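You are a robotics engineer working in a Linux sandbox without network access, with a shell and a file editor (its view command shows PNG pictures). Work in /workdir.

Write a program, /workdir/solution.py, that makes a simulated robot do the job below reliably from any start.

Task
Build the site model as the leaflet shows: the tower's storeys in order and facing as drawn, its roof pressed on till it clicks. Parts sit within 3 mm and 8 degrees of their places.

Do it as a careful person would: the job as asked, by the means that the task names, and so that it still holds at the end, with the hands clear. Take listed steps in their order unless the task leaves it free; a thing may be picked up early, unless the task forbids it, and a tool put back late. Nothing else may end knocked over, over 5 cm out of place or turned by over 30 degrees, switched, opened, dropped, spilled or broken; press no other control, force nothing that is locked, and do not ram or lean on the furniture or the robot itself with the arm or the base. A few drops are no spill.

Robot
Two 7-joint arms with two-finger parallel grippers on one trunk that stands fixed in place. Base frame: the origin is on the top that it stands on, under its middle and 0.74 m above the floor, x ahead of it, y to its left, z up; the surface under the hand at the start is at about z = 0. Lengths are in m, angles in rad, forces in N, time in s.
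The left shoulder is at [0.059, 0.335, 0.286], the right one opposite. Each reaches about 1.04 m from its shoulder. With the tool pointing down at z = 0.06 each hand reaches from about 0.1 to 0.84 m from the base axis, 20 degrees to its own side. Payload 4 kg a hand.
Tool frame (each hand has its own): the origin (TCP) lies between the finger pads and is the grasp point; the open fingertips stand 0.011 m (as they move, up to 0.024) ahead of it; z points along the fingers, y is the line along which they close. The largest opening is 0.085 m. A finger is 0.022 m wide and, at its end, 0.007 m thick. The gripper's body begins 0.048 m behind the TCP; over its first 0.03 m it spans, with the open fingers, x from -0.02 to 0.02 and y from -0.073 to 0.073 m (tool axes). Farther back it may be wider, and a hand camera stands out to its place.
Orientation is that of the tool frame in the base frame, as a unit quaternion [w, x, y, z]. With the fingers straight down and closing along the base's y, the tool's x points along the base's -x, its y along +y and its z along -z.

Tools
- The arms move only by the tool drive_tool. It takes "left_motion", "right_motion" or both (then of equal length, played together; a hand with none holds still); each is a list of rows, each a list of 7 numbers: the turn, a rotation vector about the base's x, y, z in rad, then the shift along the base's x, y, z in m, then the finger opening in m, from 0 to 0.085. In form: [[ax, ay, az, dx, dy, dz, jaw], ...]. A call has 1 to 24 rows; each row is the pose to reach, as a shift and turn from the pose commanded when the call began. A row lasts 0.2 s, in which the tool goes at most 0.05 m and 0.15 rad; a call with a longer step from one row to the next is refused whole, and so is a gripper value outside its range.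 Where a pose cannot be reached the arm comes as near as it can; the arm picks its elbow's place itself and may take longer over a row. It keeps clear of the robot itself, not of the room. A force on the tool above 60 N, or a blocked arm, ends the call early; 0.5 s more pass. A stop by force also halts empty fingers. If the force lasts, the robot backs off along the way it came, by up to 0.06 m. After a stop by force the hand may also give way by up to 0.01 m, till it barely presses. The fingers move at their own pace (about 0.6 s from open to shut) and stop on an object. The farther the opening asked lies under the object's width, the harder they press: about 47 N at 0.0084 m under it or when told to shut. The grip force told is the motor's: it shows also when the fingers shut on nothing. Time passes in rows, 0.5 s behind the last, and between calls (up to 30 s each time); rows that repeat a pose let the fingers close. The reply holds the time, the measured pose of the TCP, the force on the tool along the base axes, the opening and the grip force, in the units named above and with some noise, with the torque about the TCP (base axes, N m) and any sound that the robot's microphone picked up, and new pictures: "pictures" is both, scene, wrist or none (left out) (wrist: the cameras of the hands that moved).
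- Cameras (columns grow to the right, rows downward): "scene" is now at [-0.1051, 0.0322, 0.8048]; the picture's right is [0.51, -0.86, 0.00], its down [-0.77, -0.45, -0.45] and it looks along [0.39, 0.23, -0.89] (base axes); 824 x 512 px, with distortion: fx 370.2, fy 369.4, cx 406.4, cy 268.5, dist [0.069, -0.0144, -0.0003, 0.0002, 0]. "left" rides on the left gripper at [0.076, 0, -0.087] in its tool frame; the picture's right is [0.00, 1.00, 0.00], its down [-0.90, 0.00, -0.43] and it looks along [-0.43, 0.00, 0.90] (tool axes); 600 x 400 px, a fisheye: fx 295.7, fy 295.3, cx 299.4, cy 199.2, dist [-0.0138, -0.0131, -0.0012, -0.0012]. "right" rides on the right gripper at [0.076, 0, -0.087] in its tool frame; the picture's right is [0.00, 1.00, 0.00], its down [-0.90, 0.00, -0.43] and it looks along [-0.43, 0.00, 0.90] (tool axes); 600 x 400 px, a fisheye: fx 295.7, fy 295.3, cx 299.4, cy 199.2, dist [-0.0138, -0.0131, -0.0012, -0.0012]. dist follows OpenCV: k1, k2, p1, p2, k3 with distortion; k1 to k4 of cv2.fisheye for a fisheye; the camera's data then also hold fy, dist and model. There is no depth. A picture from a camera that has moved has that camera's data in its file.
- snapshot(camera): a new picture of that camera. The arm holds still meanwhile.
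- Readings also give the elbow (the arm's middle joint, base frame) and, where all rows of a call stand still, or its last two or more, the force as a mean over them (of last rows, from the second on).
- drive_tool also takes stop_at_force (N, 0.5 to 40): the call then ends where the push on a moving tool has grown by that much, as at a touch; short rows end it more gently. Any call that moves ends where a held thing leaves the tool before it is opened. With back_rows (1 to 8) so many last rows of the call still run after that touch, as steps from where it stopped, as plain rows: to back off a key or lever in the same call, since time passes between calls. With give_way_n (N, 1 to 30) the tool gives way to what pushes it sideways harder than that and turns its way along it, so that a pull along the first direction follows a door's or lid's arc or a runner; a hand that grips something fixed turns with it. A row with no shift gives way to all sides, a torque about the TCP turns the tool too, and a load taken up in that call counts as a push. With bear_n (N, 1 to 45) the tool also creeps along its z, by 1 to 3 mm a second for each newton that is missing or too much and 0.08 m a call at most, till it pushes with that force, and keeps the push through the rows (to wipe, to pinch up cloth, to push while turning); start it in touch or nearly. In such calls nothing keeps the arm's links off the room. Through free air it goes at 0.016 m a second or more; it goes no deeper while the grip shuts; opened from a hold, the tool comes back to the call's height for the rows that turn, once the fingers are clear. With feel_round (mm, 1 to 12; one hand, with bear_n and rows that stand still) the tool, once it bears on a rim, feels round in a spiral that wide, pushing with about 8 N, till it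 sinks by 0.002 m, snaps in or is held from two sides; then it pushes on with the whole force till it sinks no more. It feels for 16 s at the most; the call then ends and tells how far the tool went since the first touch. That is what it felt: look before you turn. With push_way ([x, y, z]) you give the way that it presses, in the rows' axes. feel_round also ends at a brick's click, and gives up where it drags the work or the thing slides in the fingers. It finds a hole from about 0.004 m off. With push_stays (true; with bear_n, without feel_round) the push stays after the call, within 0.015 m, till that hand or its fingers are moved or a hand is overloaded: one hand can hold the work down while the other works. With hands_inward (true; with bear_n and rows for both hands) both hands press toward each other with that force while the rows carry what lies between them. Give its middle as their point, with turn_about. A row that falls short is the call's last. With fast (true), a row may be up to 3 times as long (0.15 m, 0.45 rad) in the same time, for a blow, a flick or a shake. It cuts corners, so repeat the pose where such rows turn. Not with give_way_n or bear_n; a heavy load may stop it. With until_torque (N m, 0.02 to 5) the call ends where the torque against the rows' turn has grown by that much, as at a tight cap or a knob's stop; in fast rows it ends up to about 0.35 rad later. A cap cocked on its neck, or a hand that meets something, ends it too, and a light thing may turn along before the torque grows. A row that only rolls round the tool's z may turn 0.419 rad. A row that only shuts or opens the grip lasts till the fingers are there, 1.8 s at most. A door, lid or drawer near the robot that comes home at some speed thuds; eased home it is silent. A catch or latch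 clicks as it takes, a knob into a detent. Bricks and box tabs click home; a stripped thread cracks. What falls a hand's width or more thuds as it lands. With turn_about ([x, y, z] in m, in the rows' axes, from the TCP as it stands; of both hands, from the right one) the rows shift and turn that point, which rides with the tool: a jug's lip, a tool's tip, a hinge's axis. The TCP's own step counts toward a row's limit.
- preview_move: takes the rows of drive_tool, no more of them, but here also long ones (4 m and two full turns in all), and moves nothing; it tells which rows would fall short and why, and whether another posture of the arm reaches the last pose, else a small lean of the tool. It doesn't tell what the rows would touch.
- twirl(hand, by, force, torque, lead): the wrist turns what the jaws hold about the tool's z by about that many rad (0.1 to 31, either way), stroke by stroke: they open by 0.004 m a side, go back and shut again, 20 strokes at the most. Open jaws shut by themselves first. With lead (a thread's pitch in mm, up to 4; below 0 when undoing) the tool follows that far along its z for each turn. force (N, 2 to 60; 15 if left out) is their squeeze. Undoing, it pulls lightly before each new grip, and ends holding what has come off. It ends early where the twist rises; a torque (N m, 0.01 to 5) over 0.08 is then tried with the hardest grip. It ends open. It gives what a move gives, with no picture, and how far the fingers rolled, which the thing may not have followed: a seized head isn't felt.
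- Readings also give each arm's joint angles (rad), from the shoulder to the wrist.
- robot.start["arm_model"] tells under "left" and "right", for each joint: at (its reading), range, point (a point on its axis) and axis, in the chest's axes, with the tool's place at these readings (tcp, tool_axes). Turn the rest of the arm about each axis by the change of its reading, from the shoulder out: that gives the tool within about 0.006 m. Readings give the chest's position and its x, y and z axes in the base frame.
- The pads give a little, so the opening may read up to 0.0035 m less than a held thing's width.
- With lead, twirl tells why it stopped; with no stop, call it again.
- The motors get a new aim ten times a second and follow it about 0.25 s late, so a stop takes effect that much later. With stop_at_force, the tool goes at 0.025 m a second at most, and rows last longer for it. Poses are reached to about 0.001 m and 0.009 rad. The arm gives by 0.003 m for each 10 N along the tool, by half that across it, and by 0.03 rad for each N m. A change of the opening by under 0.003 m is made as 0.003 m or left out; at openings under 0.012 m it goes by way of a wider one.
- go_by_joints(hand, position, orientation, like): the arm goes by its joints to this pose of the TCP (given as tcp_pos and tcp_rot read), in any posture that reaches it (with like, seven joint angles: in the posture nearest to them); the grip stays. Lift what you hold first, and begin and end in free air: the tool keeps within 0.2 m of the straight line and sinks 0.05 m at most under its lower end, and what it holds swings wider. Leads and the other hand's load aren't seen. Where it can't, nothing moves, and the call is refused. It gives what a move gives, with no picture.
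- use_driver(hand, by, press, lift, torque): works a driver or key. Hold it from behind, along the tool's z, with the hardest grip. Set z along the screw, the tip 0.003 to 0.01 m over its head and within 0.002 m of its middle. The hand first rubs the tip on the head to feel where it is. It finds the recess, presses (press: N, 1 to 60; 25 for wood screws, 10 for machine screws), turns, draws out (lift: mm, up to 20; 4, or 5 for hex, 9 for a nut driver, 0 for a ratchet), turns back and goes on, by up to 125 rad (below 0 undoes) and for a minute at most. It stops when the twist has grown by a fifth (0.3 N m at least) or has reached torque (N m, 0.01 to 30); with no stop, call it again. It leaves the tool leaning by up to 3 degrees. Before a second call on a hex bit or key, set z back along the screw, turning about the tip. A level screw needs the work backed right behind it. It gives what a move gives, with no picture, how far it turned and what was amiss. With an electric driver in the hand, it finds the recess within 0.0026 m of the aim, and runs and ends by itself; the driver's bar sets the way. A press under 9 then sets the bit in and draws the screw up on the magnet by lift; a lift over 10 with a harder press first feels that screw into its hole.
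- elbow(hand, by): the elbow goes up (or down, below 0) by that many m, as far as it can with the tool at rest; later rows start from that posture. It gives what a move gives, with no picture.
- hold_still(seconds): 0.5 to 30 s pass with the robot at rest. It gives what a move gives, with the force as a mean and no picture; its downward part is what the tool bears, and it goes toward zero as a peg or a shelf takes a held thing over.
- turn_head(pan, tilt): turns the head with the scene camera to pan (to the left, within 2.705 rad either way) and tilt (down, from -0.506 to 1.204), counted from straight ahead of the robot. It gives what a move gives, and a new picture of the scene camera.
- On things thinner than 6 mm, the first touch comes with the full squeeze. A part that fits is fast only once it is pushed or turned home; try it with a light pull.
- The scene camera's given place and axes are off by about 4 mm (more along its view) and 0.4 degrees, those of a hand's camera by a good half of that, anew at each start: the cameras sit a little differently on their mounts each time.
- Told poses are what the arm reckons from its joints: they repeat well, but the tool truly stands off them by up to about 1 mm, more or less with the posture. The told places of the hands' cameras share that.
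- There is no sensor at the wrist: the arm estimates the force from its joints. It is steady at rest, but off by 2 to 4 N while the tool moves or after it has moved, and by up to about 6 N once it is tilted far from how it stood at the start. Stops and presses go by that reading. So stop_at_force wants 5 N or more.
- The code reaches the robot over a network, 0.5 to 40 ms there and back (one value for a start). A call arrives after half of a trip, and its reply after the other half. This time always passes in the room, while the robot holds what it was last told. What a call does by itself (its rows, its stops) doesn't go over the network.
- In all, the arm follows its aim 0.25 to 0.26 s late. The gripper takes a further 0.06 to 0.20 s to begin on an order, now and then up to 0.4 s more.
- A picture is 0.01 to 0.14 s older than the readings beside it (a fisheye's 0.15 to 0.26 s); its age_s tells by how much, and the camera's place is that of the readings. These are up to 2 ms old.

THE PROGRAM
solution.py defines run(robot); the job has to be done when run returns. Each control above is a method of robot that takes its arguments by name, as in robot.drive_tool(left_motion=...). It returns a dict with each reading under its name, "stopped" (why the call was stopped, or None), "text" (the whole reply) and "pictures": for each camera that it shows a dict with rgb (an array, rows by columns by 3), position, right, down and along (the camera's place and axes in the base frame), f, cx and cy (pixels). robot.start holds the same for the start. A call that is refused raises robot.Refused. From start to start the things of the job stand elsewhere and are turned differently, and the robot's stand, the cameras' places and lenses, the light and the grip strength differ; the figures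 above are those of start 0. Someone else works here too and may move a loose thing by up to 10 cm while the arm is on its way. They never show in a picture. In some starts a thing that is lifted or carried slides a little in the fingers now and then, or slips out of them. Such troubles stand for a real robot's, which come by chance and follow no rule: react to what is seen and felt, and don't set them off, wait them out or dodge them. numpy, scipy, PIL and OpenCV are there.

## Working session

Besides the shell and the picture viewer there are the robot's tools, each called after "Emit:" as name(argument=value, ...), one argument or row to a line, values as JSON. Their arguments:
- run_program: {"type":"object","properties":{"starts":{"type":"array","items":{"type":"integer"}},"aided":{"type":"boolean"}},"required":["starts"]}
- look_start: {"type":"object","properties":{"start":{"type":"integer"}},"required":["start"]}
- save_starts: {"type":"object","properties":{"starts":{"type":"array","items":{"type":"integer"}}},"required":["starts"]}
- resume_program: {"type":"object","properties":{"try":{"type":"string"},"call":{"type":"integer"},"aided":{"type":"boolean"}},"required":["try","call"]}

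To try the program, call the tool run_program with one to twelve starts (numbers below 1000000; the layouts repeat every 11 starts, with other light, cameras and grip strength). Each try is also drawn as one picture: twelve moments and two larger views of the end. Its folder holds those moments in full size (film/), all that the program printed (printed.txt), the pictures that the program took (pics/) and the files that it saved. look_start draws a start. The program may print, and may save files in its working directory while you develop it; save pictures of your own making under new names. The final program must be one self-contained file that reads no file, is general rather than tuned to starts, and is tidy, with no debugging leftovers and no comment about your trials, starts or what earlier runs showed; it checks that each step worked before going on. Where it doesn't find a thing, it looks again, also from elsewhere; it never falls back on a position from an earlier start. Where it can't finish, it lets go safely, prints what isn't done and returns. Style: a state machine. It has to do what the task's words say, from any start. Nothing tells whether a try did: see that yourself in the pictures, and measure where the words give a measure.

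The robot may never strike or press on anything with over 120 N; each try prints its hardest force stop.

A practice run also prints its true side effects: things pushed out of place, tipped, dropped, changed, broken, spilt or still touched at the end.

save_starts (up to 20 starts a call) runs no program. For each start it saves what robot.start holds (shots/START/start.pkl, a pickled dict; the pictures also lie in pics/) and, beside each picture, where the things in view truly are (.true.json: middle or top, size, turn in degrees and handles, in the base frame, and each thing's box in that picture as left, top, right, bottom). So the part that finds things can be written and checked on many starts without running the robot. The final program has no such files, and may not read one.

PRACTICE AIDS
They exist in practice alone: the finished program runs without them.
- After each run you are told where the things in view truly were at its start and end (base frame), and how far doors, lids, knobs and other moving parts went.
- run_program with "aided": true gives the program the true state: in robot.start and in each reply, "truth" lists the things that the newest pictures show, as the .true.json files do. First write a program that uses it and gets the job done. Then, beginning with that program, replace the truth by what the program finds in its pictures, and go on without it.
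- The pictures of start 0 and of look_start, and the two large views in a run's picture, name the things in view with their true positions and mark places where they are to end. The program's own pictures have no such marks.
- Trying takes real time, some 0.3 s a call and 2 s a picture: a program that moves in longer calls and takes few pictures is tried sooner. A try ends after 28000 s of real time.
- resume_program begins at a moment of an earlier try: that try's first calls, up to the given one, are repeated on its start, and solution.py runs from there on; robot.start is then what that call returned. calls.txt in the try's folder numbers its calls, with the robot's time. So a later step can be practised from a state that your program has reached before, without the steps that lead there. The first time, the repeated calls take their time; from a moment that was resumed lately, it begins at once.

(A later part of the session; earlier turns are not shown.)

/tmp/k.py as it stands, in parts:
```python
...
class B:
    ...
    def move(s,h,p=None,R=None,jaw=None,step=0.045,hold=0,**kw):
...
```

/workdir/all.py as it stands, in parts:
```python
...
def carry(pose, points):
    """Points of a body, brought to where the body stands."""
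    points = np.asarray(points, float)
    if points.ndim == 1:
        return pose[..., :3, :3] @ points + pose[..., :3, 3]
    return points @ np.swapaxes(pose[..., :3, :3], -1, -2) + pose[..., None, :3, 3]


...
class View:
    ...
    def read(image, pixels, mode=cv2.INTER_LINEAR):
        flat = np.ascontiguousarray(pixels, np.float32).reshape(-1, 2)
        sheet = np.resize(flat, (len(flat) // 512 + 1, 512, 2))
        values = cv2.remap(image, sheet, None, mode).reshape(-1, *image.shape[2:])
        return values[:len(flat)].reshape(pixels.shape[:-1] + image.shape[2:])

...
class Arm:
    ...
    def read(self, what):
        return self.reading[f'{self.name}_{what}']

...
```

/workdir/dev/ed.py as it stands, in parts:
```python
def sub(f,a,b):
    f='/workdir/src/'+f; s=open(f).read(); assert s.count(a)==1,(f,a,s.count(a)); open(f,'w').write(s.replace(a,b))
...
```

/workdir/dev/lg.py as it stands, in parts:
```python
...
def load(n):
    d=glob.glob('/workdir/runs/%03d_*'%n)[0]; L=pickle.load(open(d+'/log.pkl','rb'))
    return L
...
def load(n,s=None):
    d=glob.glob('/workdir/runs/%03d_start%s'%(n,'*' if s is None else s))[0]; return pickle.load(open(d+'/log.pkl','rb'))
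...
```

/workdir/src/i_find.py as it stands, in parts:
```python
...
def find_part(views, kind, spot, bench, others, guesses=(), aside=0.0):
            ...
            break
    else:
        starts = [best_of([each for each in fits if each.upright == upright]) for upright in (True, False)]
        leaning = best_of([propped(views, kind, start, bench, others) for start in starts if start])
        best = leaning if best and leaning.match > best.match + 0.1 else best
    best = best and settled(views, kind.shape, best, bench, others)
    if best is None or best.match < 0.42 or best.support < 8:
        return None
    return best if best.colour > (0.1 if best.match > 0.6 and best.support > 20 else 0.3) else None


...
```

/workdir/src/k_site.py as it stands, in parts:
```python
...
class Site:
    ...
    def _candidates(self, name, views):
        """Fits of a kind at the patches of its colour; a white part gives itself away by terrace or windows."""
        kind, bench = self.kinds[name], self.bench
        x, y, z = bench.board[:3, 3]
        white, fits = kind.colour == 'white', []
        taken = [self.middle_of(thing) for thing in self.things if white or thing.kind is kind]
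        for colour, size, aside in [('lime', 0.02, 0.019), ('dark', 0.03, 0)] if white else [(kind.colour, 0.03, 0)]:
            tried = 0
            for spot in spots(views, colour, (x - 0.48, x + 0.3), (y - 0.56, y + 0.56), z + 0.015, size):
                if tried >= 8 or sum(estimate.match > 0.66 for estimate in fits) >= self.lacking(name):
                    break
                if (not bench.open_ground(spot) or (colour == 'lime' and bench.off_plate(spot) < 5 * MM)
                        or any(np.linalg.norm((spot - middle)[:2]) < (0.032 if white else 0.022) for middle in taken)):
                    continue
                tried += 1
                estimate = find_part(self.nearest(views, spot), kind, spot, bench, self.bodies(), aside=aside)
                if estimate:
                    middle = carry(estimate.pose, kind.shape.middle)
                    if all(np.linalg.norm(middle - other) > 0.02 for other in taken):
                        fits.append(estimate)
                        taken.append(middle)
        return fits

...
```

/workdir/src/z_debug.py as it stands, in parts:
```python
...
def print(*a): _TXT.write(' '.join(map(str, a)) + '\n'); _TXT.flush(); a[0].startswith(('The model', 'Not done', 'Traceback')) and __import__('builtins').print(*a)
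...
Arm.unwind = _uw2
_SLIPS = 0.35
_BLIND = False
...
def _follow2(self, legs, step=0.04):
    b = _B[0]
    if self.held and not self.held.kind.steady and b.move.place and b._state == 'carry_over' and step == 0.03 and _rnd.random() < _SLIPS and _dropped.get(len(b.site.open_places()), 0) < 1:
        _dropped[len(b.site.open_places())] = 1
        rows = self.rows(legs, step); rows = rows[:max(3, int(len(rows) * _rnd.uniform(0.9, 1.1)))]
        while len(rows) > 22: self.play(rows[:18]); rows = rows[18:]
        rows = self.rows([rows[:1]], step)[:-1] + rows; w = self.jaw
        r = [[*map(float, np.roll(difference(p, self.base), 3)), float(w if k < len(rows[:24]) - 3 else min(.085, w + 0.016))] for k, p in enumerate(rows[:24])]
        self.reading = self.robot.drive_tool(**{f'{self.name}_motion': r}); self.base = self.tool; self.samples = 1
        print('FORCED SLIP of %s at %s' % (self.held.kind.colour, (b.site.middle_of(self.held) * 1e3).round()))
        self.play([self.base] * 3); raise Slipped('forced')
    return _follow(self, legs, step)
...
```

```bash
cd /workdir; while [ ! -f /tmp/reg_new.pkl ]; do sleep 5; done; sleep 1; cat > /tmp/cmp.py <<'E'
import pickle,numpy as np
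np.set_printoptions(precision=3,suppress=True)
o,n=[pickle.load(open('/tmp/reg_%s.pkl'%k,'rb')) for k in('old','new')]
for k in o:
    if k[2]=='survey':
        if len(o[k])!=12 or len(n[k])!=12: print('count',k,len(o[k]),len(n[k]))
        for a in n[k]:
            b=min((x for x in o[k] if x[0]==a[0]),key=lambda x:np.linalg.norm(x[1]-a[1]),default=None)
            if b is None or np.linalg.norm(b[1]-a[1])>0.002 or abs(b[2][2,2]-a[2][2,2])>.05: print(k,a[0],a[1],'up %.2f m%.2f c%.2f'%(a[2][2,2],a[3],a[4]),'old',b and (b[1],'up %.2f m%.2f c%.2f'%(b[2][2,2],b[3],b[4])))
for nm,d in (('old',o),('new',n)):
    f=[(k,x) for k in d if k[2]!='survey' for x in d[k]]
    print(nm,len(f),'good',sum(x[1]<.01 for k,x in f),'off',sum(.01<=x[1]<.03 for k,x in f),'false',sum(x[1]>=.03 for k,x in f))
    for k,x in f:
        if x[1]>=.03: print('   ',k,x[0],'d%.3f m%.2f c%.2f s%d'%x[1:5],x[5])
E
python3 /tmp/cmp.py
```

```text
old 627 good 494 off 33 false 100
    (45, 400, 33) white storey d0.351 m0.52 c0.80 s9 [0.326 0.205 0.02 ]
    (45, 400, 33) white storey d0.189 m0.47 c0.78 s9 [ 0.204 -0.027  0.035]
    (45, 400, 39) white storey d0.219 m0.70 c0.73 s16 [ 0.328 -0.311  0.059]
    (45, 400, 44) orange storey d0.033 m0.93 c0.89 s9 [ 0.406 -0.07   0.041]
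    (45, 400, 49) white storey d0.145 m0.50 c0.58 s26 [ 0.301 -0.094  0.049]
    (45, 400, 69) white storey d0.122 m0.44 c0.59 s33 [-0.072 -0.166  0.024]
    (45, 401, 30) white storey d0.199 m0.54 c0.86 s12 [0.492 0.603 0.026]
    (45, 401, 36) white storey d0.270 m0.82 c1.02 s14 [0.058 0.206 0.023]
    (45, 401, 73) roof d0.043 m0.49 c0.55 s14 [0.395 0.596 0.021]
    (45, 401, 73) white storey d0.108 m0.75 c0.95 s12 [0.359 0.374 0.061]
    (45, 402, 20) white storey d0.179 m0.54 c0.69 s17 [-0.074  0.431  0.031]
    (45, 402, 31) white storey d0.033 m0.59 c0.92 s14 [0.082 0.461 0.03 ]
    (45, 402, 43) white storey d0.159 m0.74 c0.86 s26 [0.349 0.328 0.064]
    (45, 403, 8) tree d0.043 m0.56 c0.62 s9 [0.082 0.152 0.012]
    (45, 403, 8) tree d0.038 m0.57 c0.59 s8 [0.087 0.276 0.021]
    (45, 403, 8) white storey d0.184 m0.48 c1.03 s23 [0.361 0.315 0.067]
    (45, 403, 8) white storey d0.147 m0.48 c0.63 s13 [0.207 0.367 0.035]
    (45, 403, 28) tree d0.153 m0.89 c0.54 s26 [0.175 0.413 0.013]
    (45, 403, 70) tree d9.000 m0.88 c0.42 s18 [0.175 0.411 0.013]
    (45, 403, 89) tree d9.000 m0.80 c0.37 s16 [0.176 0.415 0.02 ]
    (45, 404, 8) hall d0.070 m0.61 c0.67 s50 [ 0.494 -0.304  0.02 ]
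    (45, 404, 8) white storey d0.186 m0.87 c0.85 s15 [ 0.356 -0.319  0.052]
    (45, 404, 54) white storey d0.390 m0.48 c0.50 s35 [-0.161 -0.518  0.03 ]
    (45, 404, 54) white storey d0.351 m0.45 c0.41 s39 [-0.11  -0.501  0.03 ]
    (45, 405, 8) white storey d0.245 m0.59 c0.55 s15 [ 0.333 -0.408  0.058]
    (45, 406, 21) orange storey d0.032 m0.68 c0.89 s13 [ 0.355 -0.158  0.04 ]
    (45, 406, 21) white storey d0.141 m0.89 c0.95 s9 [ 0.282 -0.372  0.053]
    (45, 406, 27) bridge d0.078 m0.73 c0.90 s45 [ 0.215 -0.131  0.017]
    (45, 406, 39) white storey d0.392 m0.59 c0.80 s30 [-0.218 -0.435  0.012]
    (45, 406, 39) white storey d0.335 m0.55 c0.66 s19 [-0.122 -0.45   0.022]
    (45, 406, 51) tree d0.032 m0.94 c0.68 s28 [ 0.014 -0.282  0.012]
    (45, 406, 58) white storey d0.114 m0.46 c0.53 s31 [ 0.283 -0.249  0.062]
    (45, 407, 8) white storey d0.406 m0.43 c1.21 s8 [0.143 0.092 0.024]
    (45, 407, 31) teal storey d0.031 m0.51 c0.43 s18 [0.151 0.448 0.035]
    (45, 407, 56) tree d0.050 m0.94 c0.61 s29 [0.175 0.469 0.013]
    (45, 408, 8) white storey d0.273 m0.76 c1.45 s25 [0.349 0.241 0.056]
    (45, 408, 45) roof d0.042 m0.52 c0.49 s11 [0.441 0.598 0.015]
    (45, 408, 45) white storey d0.228 m0.47 c0.63 s13 [-0.023  0.431  0.027]
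    (45, 408, 59) roof d0.051 m0.62 c0.54 s14 [0.421 0.591 0.022]
    (45, 409, 22) white storey d0.106 m0.79 c0.74 s23 [ 0.285 -0.227  0.057]
    (45, 409, 31) tree d0.064 m0.64 c0.81 s9 [ 0.168 -0.653  0.023]
    (45, 409, 40) white storey d0.207 m0.74 c1.02 s10 [ 0.25  -0.347  0.062]
    (45, 409, 40) white storey d0.066 m0.52 c0.68 s15 [ 0.403 -0.221  0.037]
    (45, 410, 8) white storey d0.143 m0.64 c0.79 s39 [ 0.344 -0.363  0.04 ]
    (45, 410, 21) white storey d0.062 m0.45 c0.63 s12 [ 0.533 -0.294  0.022]
    (45, 410, 21) white storey d0.035 m0.47 c0.59 s13 [ 0.491 -0.347  0.025]
    (45, 410, 38) white storey d0.135 m0.62 c0.61 s8 [ 0.338 -0.216  0.056]
    (45, 410, 54) white storey d0.496 m0.46 c0.69 s31 [-0.141 -0.303  0.023]
    (37, 198, 8) white storey d0.271 m0.51 c0.46 s57 [0.346 0.219 0.038]
    (37, 198, 19) white storey d0.112 m0.53 c0.86 s17 [-0.062  0.434  0.031]
    (37, 198, 30) white storey d0.105 m0.47 c0.86 s29 [-0.051  0.431  0.032]
    (37, 198, 52) white storey d0.091 m0.89 c1.00 s105 [0.384 0.483 0.019]
    (37, 199, 8) white storey d0.266 m0.79 c0.99 s16 [0.358 0.247 0.052]
    (37, 199, 19) white storey d0.263 m0.51 c0.84 s17 [-0.059  0.433  0.032]
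    (37, 199, 28) tree d0.185 m0.81 c0.90 s26 [0.264 0.029 0.02 ]
    (37, 199, 28) white storey d0.313 m0.53 c0.43 s20 [0.262 0.203 0.03 ]
    (37, 199, 54) white storey d0.184 m0.74 c0.93 s70 [0.186 0.508 0.019]
    (37, 199, 63) teal storey d9.000 m0.78 c0.86 s88 [0.099 0.511 0.012]
    (37, 200, 8) tree d0.056 m0.53 c0.55 s8 [ 0.021 -0.531  0.022]
    (37, 200, 14) white storey d0.307 m0.59 c0.95 s13 [-0.077 -0.171  0.035]
    (37, 200, 23) hall d9.000 m0.93 c0.90 s48 [ 0.343 -0.369  0.037]
    (37, 200, 28) hall d9.000 m0.90 c0.90 s46 [ 0.343 -0.369  0.037]
    (37, 200, 28) bridge d9.000 m0.68 c0.72 s26 [ 0.381 -0.396  0.025]
    (37, 200, 28) white storey d0.308 m0.51 c1.01 s17 [-0.073 -0.207  0.031]
    (37, 200, 34) white storey d0.268 m0.45 c0.68 s39 [ 0.306 -0.405  0.054]
    (37, 200, 40) hall d9.000 m0.89 c0.91 s53 [ 0.343 -0.369  0.037]
    (37, 201, 8) white storey d0.039 m0.45 c0.52 s48 [ 0.487 -0.28   0.016]
    (37, 201, 25) tree d0.106 m0.47 c0.86 s9 [-0.026 -0.373  0.023]
    (37, 201, 25) white storey d0.224 m0.43 c0.91 s9 [0.347 0.08  0.023]
    (37, 201, 25) white storey d0.316 m0.44 c0.78 s11 [0.501 0.068 0.037]
    (37, 201, 42) white storey d0.202 m0.45 c0.53 s49 [ 0.422 -0.509  0.042]
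    (37, 202, 20) teal storey d0.038 m0.92 c0.62 s8 [ 0.26  -0.034  0.045]
    (37, 202, 29) white storey d0.458 m0.62 c0.93 s14 [-0.098 -0.553  0.029]
    (37, 202, 59) white storey d0.263 m0.44 c0.71 s32 [-0.137 -0.31   0.03 ]
    (37, 202, 96) roof d9.000 m0.82 c0.45 s32 [0.366 0.066 0.026]
    (37, 203, 8) white storey d0.241 m0.44 c0.83 s56 [0.329 0.232 0.022]
    (37, 203, 28) tree d0.166 m0.75 c0.96 s14 [0.255 0.062 0.032]
    (37, 203, 28) white storey d0.316 m0.62 c0.91 s15 [-0.091  0.237  0.03 ]
    (37, 203, 28) white storey d0.304 m0.53 c0.66 s35 [-0.067  0.233  0.034]
    (37, 204, 25) white storey d0.224 m0.59 c0.73 s9 [0.136 0.266 0.024]
    (37, 204, 50) white storey d0.302 m0.47 c0.81 s31 [-0.068  0.232  0.023]
    (37, 204, 50) white storey d0.336 m0.43 c0.81 s29 [-0.137  0.242  0.013]
    (37, 205, 28) tree d0.032 m0.58 c0.76 s13 [0.092 0.149 0.018]
    (37, 205, 28) white storey d0.634 m0.43 c0.59 s24 [-0.156  0.031  0.029]
    (37, 205, 33) dome d9.000 m0.98 c0.92 s60 [0.339 0.07  0.034]
    (37, 205, 54) white storey d0.579 m0.51 c0.71 s29 [-0.126  0.077  0.033]
    (37, 205, 65) white storey d0.101 m0.42 c0.60 s36 [0.343 0.389 0.021]
    (37, 206, 8) white storey d0.246 m0.42 c0.70 s16 [ 0.208 -0.371  0.031]
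    (37, 206, 8) white storey d0.233 m0.43 c0.68 s20 [ 0.255 -0.271  0.066]
    (37, 206, 41) white storey d0.386 m0.45 c0.54 s59 [ 0.429 -0.56   0.03 ]
    (37, 207, 8) white storey d0.253 m0.78 c0.71 s14 [ 0.332 -0.417  0.064]
    (37, 207, 55) white storey d0.205 m0.44 c0.75 s14 [-0.01  -0.056  0.022]
    (37, 207, 55) white storey d0.184 m0.45 c0.43 s18 [ 0.056 -0.042  0.028]
    (37, 207, 67) teal storey d9.000 m1.00 c0.86 s94 [ 0.237 -0.136  0.02 ]
    (37, 207, 87) roof d0.054 m0.85 c0.70 s52 [ 0.357 -0.026  0.025]
    (37, 208, 8) bridge d0.038 m0.84 c0.92 s10 [ 0.386 -0.511  0.023]
    (37, 208, 24) white storey d0.386 m0.61 c0.34 s21 [-0.197 -0.448  0.023]
    (37, 208, 43) white storey d0.300 m0.58 c0.60 s52 [ 0.378 -0.579  0.03 ]
    (37, 208, 54) white storey d0.086 m0.54 c0.48 s35 [ 0.407 -0.197  0.012]
    (37, 208, 93) roof d9.000 m0.97 c0.92 s35 [ 0.283 -0.102  0.019]
new 644 good 500 off 35 false 109
    (45, 400, 33) white storey d0.351 m0.52 c0.81 s9 [0.326 0.205 0.02 ]
    (45, 400, 33) white storey d0.189 m0.47 c0.84 s8 [ 0.204 -0.026  0.035]
    (45, 400, 39) white storey d0.219 m0.70 c0.73 s16 [ 0.328 -0.311  0.059]
    (45, 400, 44) tree d9.000 m0.65 c0.56 s8 [ 0.262 -0.255  0.045]
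    (45, 400, 44) orange storey d0.033 m0.93 c0.89 s9 [ 0.406 -0.07   0.041]
    (45, 400, 49) white storey d0.145 m0.50 c0.58 s26 [ 0.301 -0.094  0.049]
    (45, 400, 69) white storey d0.122 m0.44 c0.59 s33 [-0.072 -0.166  0.024]
    (45, 401, 30) white storey d0.273 m0.42 c0.80 s17 [-0.147  0.46   0.031]
    (45, 401, 36) white storey d0.270 m0.82 c1.02 s14 [0.058 0.206 0.023]
    (45, 401, 60) white storey d0.134 m0.43 c0.65 s20 [0.356 0.606 0.029]
    (45, 401, 73) roof d0.043 m0.49 c0.55 s14 [0.395 0.596 0.021]
    (45, 401, 73) white storey d0.108 m0.75 c1.00 s12 [0.359 0.374 0.061]
    (45, 402, 8) white storey d0.235 m0.45 c0.78 s48 [0.338 0.245 0.029]
    (45, 402, 20) white storey d0.179 m0.54 c0.69 s17 [-0.074  0.431  0.031]
    (45, 402, 31) white storey d0.033 m0.59 c0.96 s14 [0.082 0.461 0.03 ]
    (45, 402, 43) white storey d0.159 m0.74 c0.86 s26 [0.349 0.328 0.064]
    (45, 403, 8) tree d0.043 m0.56 c0.62 s9 [0.082 0.152 0.012]
    (45, 403, 8) tree d0.038 m0.57 c0.59 s8 [0.087 0.276 0.021]
    (45, 403, 8) white storey d0.184 m0.48 c1.03 s23 [0.361 0.315 0.067]
    (45, 403, 28) tree d0.153 m0.89 c0.54 s26 [0.175 0.413 0.013]
    (45, 403, 70) tree d9.000 m0.88 c0.42 s17 [0.175 0.411 0.013]
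    (45, 403, 89) tree d9.000 m0.80 c0.37 s16 [0.176 0.415 0.02 ]
    (45, 404, 8) hall d0.070 m0.61 c0.67 s50 [ 0.494 -0.304  0.02 ]
    (45, 404, 8) white storey d0.186 m0.87 c0.85 s15 [ 0.356 -0.319  0.052]
    (45, 404, 16) teal storey d0.031 m0.55 c0.61 s14 [ 0.257 -0.067  0.043]
    (45, 404, 54) white storey d0.390 m0.48 c0.50 s35 [-0.161 -0.518  0.03 ]
    (45, 404, 54) white storey d0.351 m0.45 c0.41 s39 [-0.11  -0.501  0.03 ]
    (45, 405, 8) white storey d0.245 m0.59 c0.55 s15 [ 0.333 -0.408  0.058]
    (45, 406, 21) orange storey d0.032 m0.68 c0.89 s13 [ 0.355 -0.158  0.04 ]
    (45, 406, 21) white storey d0.141 m0.89 c0.98 s9 [ 0.282 -0.372  0.053]
    (45, 406, 21) white storey d0.126 m0.52 c0.64 s36 [ 0.187 -0.246  0.064]
    (45, 406, 27) bridge d0.078 m0.73 c0.90 s45 [ 0.215 -0.131  0.017]
    (45, 406, 39) white storey d0.392 m0.59 c0.80 s30 [-0.218 -0.435  0.012]
    (45, 406, 39) white storey d0.335 m0.55 c0.66 s19 [-0.122 -0.45   0.022]
    (45, 406, 51) tree d0.032 m0.94 c0.68 s28 [ 0.014 -0.282  0.012]
    (45, 406, 58) white storey d0.114 m0.46 c0.53 s31 [ 0.283 -0.249  0.062]
    (45, 407, 8) white storey d0.422 m0.56 c1.06 s9 [0.145 0.076 0.032]
    (45, 407, 31) teal storey d0.031 m0.51 c0.43 s18 [0.151 0.448 0.035]
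    (45, 407, 56) tree d0.050 m0.94 c0.61 s29 [0.175 0.469 0.013]
    (45, 408, 8) white storey d0.273 m0.76 c1.45 s25 [0.349 0.241 0.056]
    (45, 408, 45) white storey d0.135 m0.52 c0.81 s16 [0.47  0.6   0.028]
    (45, 408, 59) roof d0.051 m0.62 c0.54 s14 [0.421 0.591 0.022]
    (45, 409, 22) white storey d0.106 m0.79 c0.74 s23 [ 0.285 -0.227  0.057]
    (45, 409, 31) tree d0.064 m0.64 c0.81 s9 [ 0.168 -0.653  0.023]
    (45, 409, 40) white storey d0.207 m0.74 c1.02 s10 [ 0.25  -0.347  0.062]
    (45, 409, 40) white storey d0.066 m0.52 c0.68 s15 [ 0.403 -0.221  0.037]
    (45, 410, 8) white storey d0.143 m0.60 c0.80 s36 [ 0.344 -0.363  0.04 ]
    (45, 410, 21) white storey d0.062 m0.45 c0.69 s12 [ 0.533 -0.294  0.022]
    (45, 410, 29) white storey d0.040 m0.43 c0.45 s40 [ 0.481 -0.279  0.012]
    (45, 410, 38) white storey d0.032 m0.42 c0.91 s15 [ 0.277 -0.114  0.027]
    (45, 410, 38) white storey d0.146 m0.54 c0.73 s11 [ 0.342 -0.221  0.069]
    (45, 410, 54) white storey d0.496 m0.46 c0.69 s31 [-0.141 -0.303  0.023]
    (37, 198, 8) white storey d0.267 m0.48 c0.44 s100 [0.352 0.224 0.047]
    (37, 198, 19) white storey d0.112 m0.53 c0.86 s17 [-0.062  0.434  0.031]
    (37, 198, 30) white storey d0.105 m0.47 c0.86 s29 [-0.051  0.431  0.032]
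    (37, 198, 52) white storey d0.091 m0.89 c1.00 s105 [0.384 0.483 0.019]
    (37, 199, 8) white storey d0.266 m0.79 c0.99 s16 [0.358 0.247 0.052]
    (37, 199, 19) white storey d0.263 m0.51 c0.84 s17 [-0.059  0.433  0.032]
    (37, 199, 28) tree d0.185 m0.81 c0.90 s26 [0.264 0.029 0.02 ]
    (37, 199, 54) white storey d0.184 m0.74 c0.93 s70 [0.186 0.508 0.019]
    (37, 199, 63) teal storey d9.000 m0.78 c0.86 s88 [0.099 0.511 0.012]
    (37, 200, 8) tree d0.056 m0.53 c0.55 s8 [ 0.021 -0.531  0.022]
    (37, 200, 14) white storey d0.307 m0.59 c0.95 s13 [-0.077 -0.171  0.035]
    (37, 200, 23) hall d9.000 m0.93 c0.90 s47 [ 0.343 -0.369  0.037]
    (37, 200, 28) hall d9.000 m0.90 c0.90 s46 [ 0.343 -0.369  0.037]
    (37, 200, 28) bridge d9.000 m0.64 c0.71 s32 [ 0.387 -0.392  0.017]
    (37, 200, 28) white storey d0.308 m0.51 c1.01 s17 [-0.073 -0.207  0.031]
    (37, 200, 34) white storey d0.279 m0.64 c0.89 s29 [ 0.304 -0.416  0.056]
    (37, 200, 40) hall d9.000 m0.89 c0.92 s53 [ 0.343 -0.369  0.037]
    (37, 201, 8) white storey d0.039 m0.45 c0.61 s48 [ 0.487 -0.28   0.016]
    (37, 201, 25) tree d0.106 m0.47 c0.86 s9 [-0.026 -0.373  0.023]
    (37, 201, 25) white storey d0.225 m0.44 c0.97 s9 [0.349 0.08  0.023]
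    (37, 201, 25) white storey d0.036 m0.45 c0.84 s10 [ 0.277 -0.132  0.035]
    (37, 201, 42) white storey d0.202 m0.45 c0.53 s49 [ 0.422 -0.509  0.042]
    (37, 202, 8) white storey d0.184 m0.48 c0.45 s11 [ 0.224 -0.101  0.019]
    (37, 202, 29) white storey d0.458 m0.62 c0.93 s14 [-0.098 -0.553  0.029]
    (37, 202, 59) white storey d0.263 m0.44 c0.71 s32 [-0.137 -0.31   0.03 ]
    (37, 202, 96) roof d9.000 m0.82 c0.45 s32 [0.366 0.066 0.026]
    (37, 203, 8) white storey d0.243 m0.52 c0.88 s51 [0.335 0.23  0.026]
    (37, 203, 28) tree d0.166 m0.75 c0.96 s14 [0.255 0.062 0.032]
    (37, 203, 28) white storey d0.316 m0.62 c0.91 s15 [-0.091  0.237  0.03 ]
    (37, 203, 28) white storey d0.304 m0.53 c0.66 s35 [-0.067  0.233  0.034]
    (37, 204, 8) white storey d0.237 m0.50 c0.82 s34 [0.34  0.243 0.031]
    (37, 204, 25) white storey d0.224 m0.59 c1.08 s9 [0.136 0.266 0.024]
    (37, 204, 25) white storey d0.261 m0.43 c0.34 s13 [0.2   0.248 0.036]
    (37, 204, 50) white storey d0.302 m0.47 c0.81 s31 [-0.068  0.232  0.023]
    (37, 204, 50) white storey d0.336 m0.43 c0.81 s29 [-0.137  0.242  0.013]
    (37, 205, 28) tree d0.032 m0.58 c0.76 s13 [0.092 0.149 0.018]
    (37, 205, 28) white storey d0.634 m0.43 c0.59 s24 [-0.156  0.031  0.029]
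    (37, 205, 33) dome d9.000 m0.98 c0.92 s60 [0.339 0.07  0.034]
    (37, 205, 33) white storey d0.278 m0.44 c0.72 s25 [0.309 0.203 0.026]
    (37, 205, 54) white storey d0.579 m0.51 c0.71 s29 [-0.126  0.077  0.033]
    (37, 205, 65) white storey d0.101 m0.42 c0.60 s36 [0.343 0.389 0.021]
    (37, 205, 79) white storey d0.036 m0.57 c0.58 s55 [0.297 0.445 0.019]
    (37, 206, 8) white storey d0.233 m0.43 c0.68 s20 [ 0.255 -0.271  0.066]
    (37, 206, 8) white storey d0.191 m0.53 c0.43 s12 [ 0.229 -0.235  0.019]
    (37, 206, 41) white storey d0.386 m0.45 c0.54 s59 [ 0.429 -0.56   0.03 ]
    (37, 207, 8) white storey d0.253 m0.78 c0.71 s14 [ 0.332 -0.417  0.064]
    (37, 207, 31) tree d0.044 m0.53 c0.99 s9 [ 0.279 -0.564  0.029]
    (37, 207, 31) white storey d0.138 m0.58 c0.59 s13 [ 0.33  -0.185  0.029]
    (37, 207, 55) white storey d0.205 m0.44 c0.75 s14 [-0.01  -0.056  0.022]
    (37, 207, 55) white storey d0.184 m0.45 c0.43 s18 [ 0.056 -0.042  0.028]
    (37, 207, 67) teal storey d9.000 m1.00 c0.86 s94 [ 0.237 -0.136  0.02 ]
    (37, 207, 87) roof d0.054 m0.85 c0.70 s52 [ 0.357 -0.026  0.025]
    (37, 208, 8) bridge d0.038 m0.84 c0.92 s10 [ 0.386 -0.511  0.023]
    (37, 208, 24) white storey d0.386 m0.61 c0.34 s21 [-0.197 -0.448  0.023]
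    (37, 208, 43) white storey d0.300 m0.58 c0.60 s52 [ 0.378 -0.579  0.03 ]
    (37, 208, 54) white storey d0.086 m0.54 c0.48 s35 [ 0.407 -0.197  0.012]
    (37, 208, 93) roof d9.000 m0.97 c0.92 s35 [ 0.283 -0.102  0.019]
```

```bash
cd /workdir; cat > /tmp/cmp2.py <<'E'
import pickle,numpy as np
n=pickle.load(open('/tmp/reg_new.pkl','rb'))
sv=np.array([(x[3],x[4]) for k in n if k[2]=='survey' for x in n[k] if x[0]=='white storey']); print('survey white match',np.sort(sv[:,0])[:8].round(2))
sv=np.array([(x[3],x[4]) for k in n if k[2]=='survey' for x in n[k] if x[0]!='white storey']); print('survey other match',np.sort(sv[:,0])[:8].round(2))
for white in (1,0):
    f=np.array([x[1:5] for k in n if k[2]!='survey' for x in n[k] if (x[0]=='white storey')==white])
    moved=(f[:,0]>.03)&(f[:,1]>.7)&(f[:,3]>(60 if white else 12))
    f=f[~moved]; good=f[:,0]<.01; bad=f[:,0]>.03; mid=~good&~bad
    print('white' if white else 'other',good.sum(),mid.sum(),bad.sum())
    for m,s in ((.42,8),(.42,15),(.5,15),(.5,20),(.55,20),(.55,30),(.6,30),(.6,40),(.65,30)):
        ok=(f[:,1]>m)&(f[:,3]>s); print('  ',m,s,(ok&good).sum(),(ok&mid).sum(),(ok&bad).sum())
E
python3 /tmp/cmp2.py
```

```text
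survey white match [0.7  0.73 0.74 0.75 0.75 0.76 0.77 0.78]
survey other match [0.5  0.53 0.55 0.57 0.59 0.61 0.63 0.63]
white 131 3 73
   0.42 8 131 3 73
   0.42 15 131 3 52
   0.5 15 131 3 26
   0.5 20 131 3 14
   0.55 20 131 3 9
   0.55 30 129 2 4
   0.6 30 129 2 0
   0.6 40 125 1 0
   0.65 30 124 1 0
other 369 32 17
   0.42 8 369 32 17
   0.42 15 353 16 3
   0.5 15 351 15 3
   0.5 20 313 11 2
   0.55 20 312 11 2
   0.55 30 261 10 2
   0.6 30 251 9 2
   0.6 40 210 6 1
   0.65 30 242 8 0
```

```bash
cd /workdir; grep -h "examine.*white" runs/0[2-4]*/debug.txt | grep -o "white \[[^m]*m0\.[0-9]*" | awk '{print $(NF-1), $NF}' | sort | uniq -c | head -40; python3 - <<'E'
exec(open('dev/ed.py').read())
sub('k_site.py','''        """Fits of a kind at the patches of its colour; a white part gives itself away by terrace or windows."""
''','''        """Fits of a kind at the patches of its colour.

        A white part gives itself away by terrace or windows; it has to fit well, since much else is white.
        """
''')
sub('k_site.py','''                if estimate:
                    middle = carry(''','''                if estimate and (not white or estimate.match > 0.55 and estimate.support > 30):
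                    middle = carry(''')
sub('i_find.py',"(0.1 if best.match > 0.6 and best.support > 20 else 0.3)","(0.05 if best.match > 0.6 and best.support > 20 else 0.3)")
sub('z_debug.py',"if self.held and not self.held.kind.steady and b.move.place and","if self.held and b.move.place and")
sub('z_debug.py',"_rnd.uniform(0.9, 1.1)","_rnd.uniform(0.2, 1.1)")
sub('z_debug.py',"_SLIPS = 0.35","_SLIPS = 0.14")
E
sh dev/mk.sh; python3 dev/lint.py
```

```text
      1 -0.92 m0.93
      1 -1.00 m0.84
      1 -1.00 m0.87
      1 -1.00 m0.92
      1 -1.00 m0.93
      1 0.00 m0.74
      1 0.00 m0.93
2432 solution.py
never read: ['_']
no docstring: ['bridge_shape', 'plate_shape', 'storey', 'passable']
```

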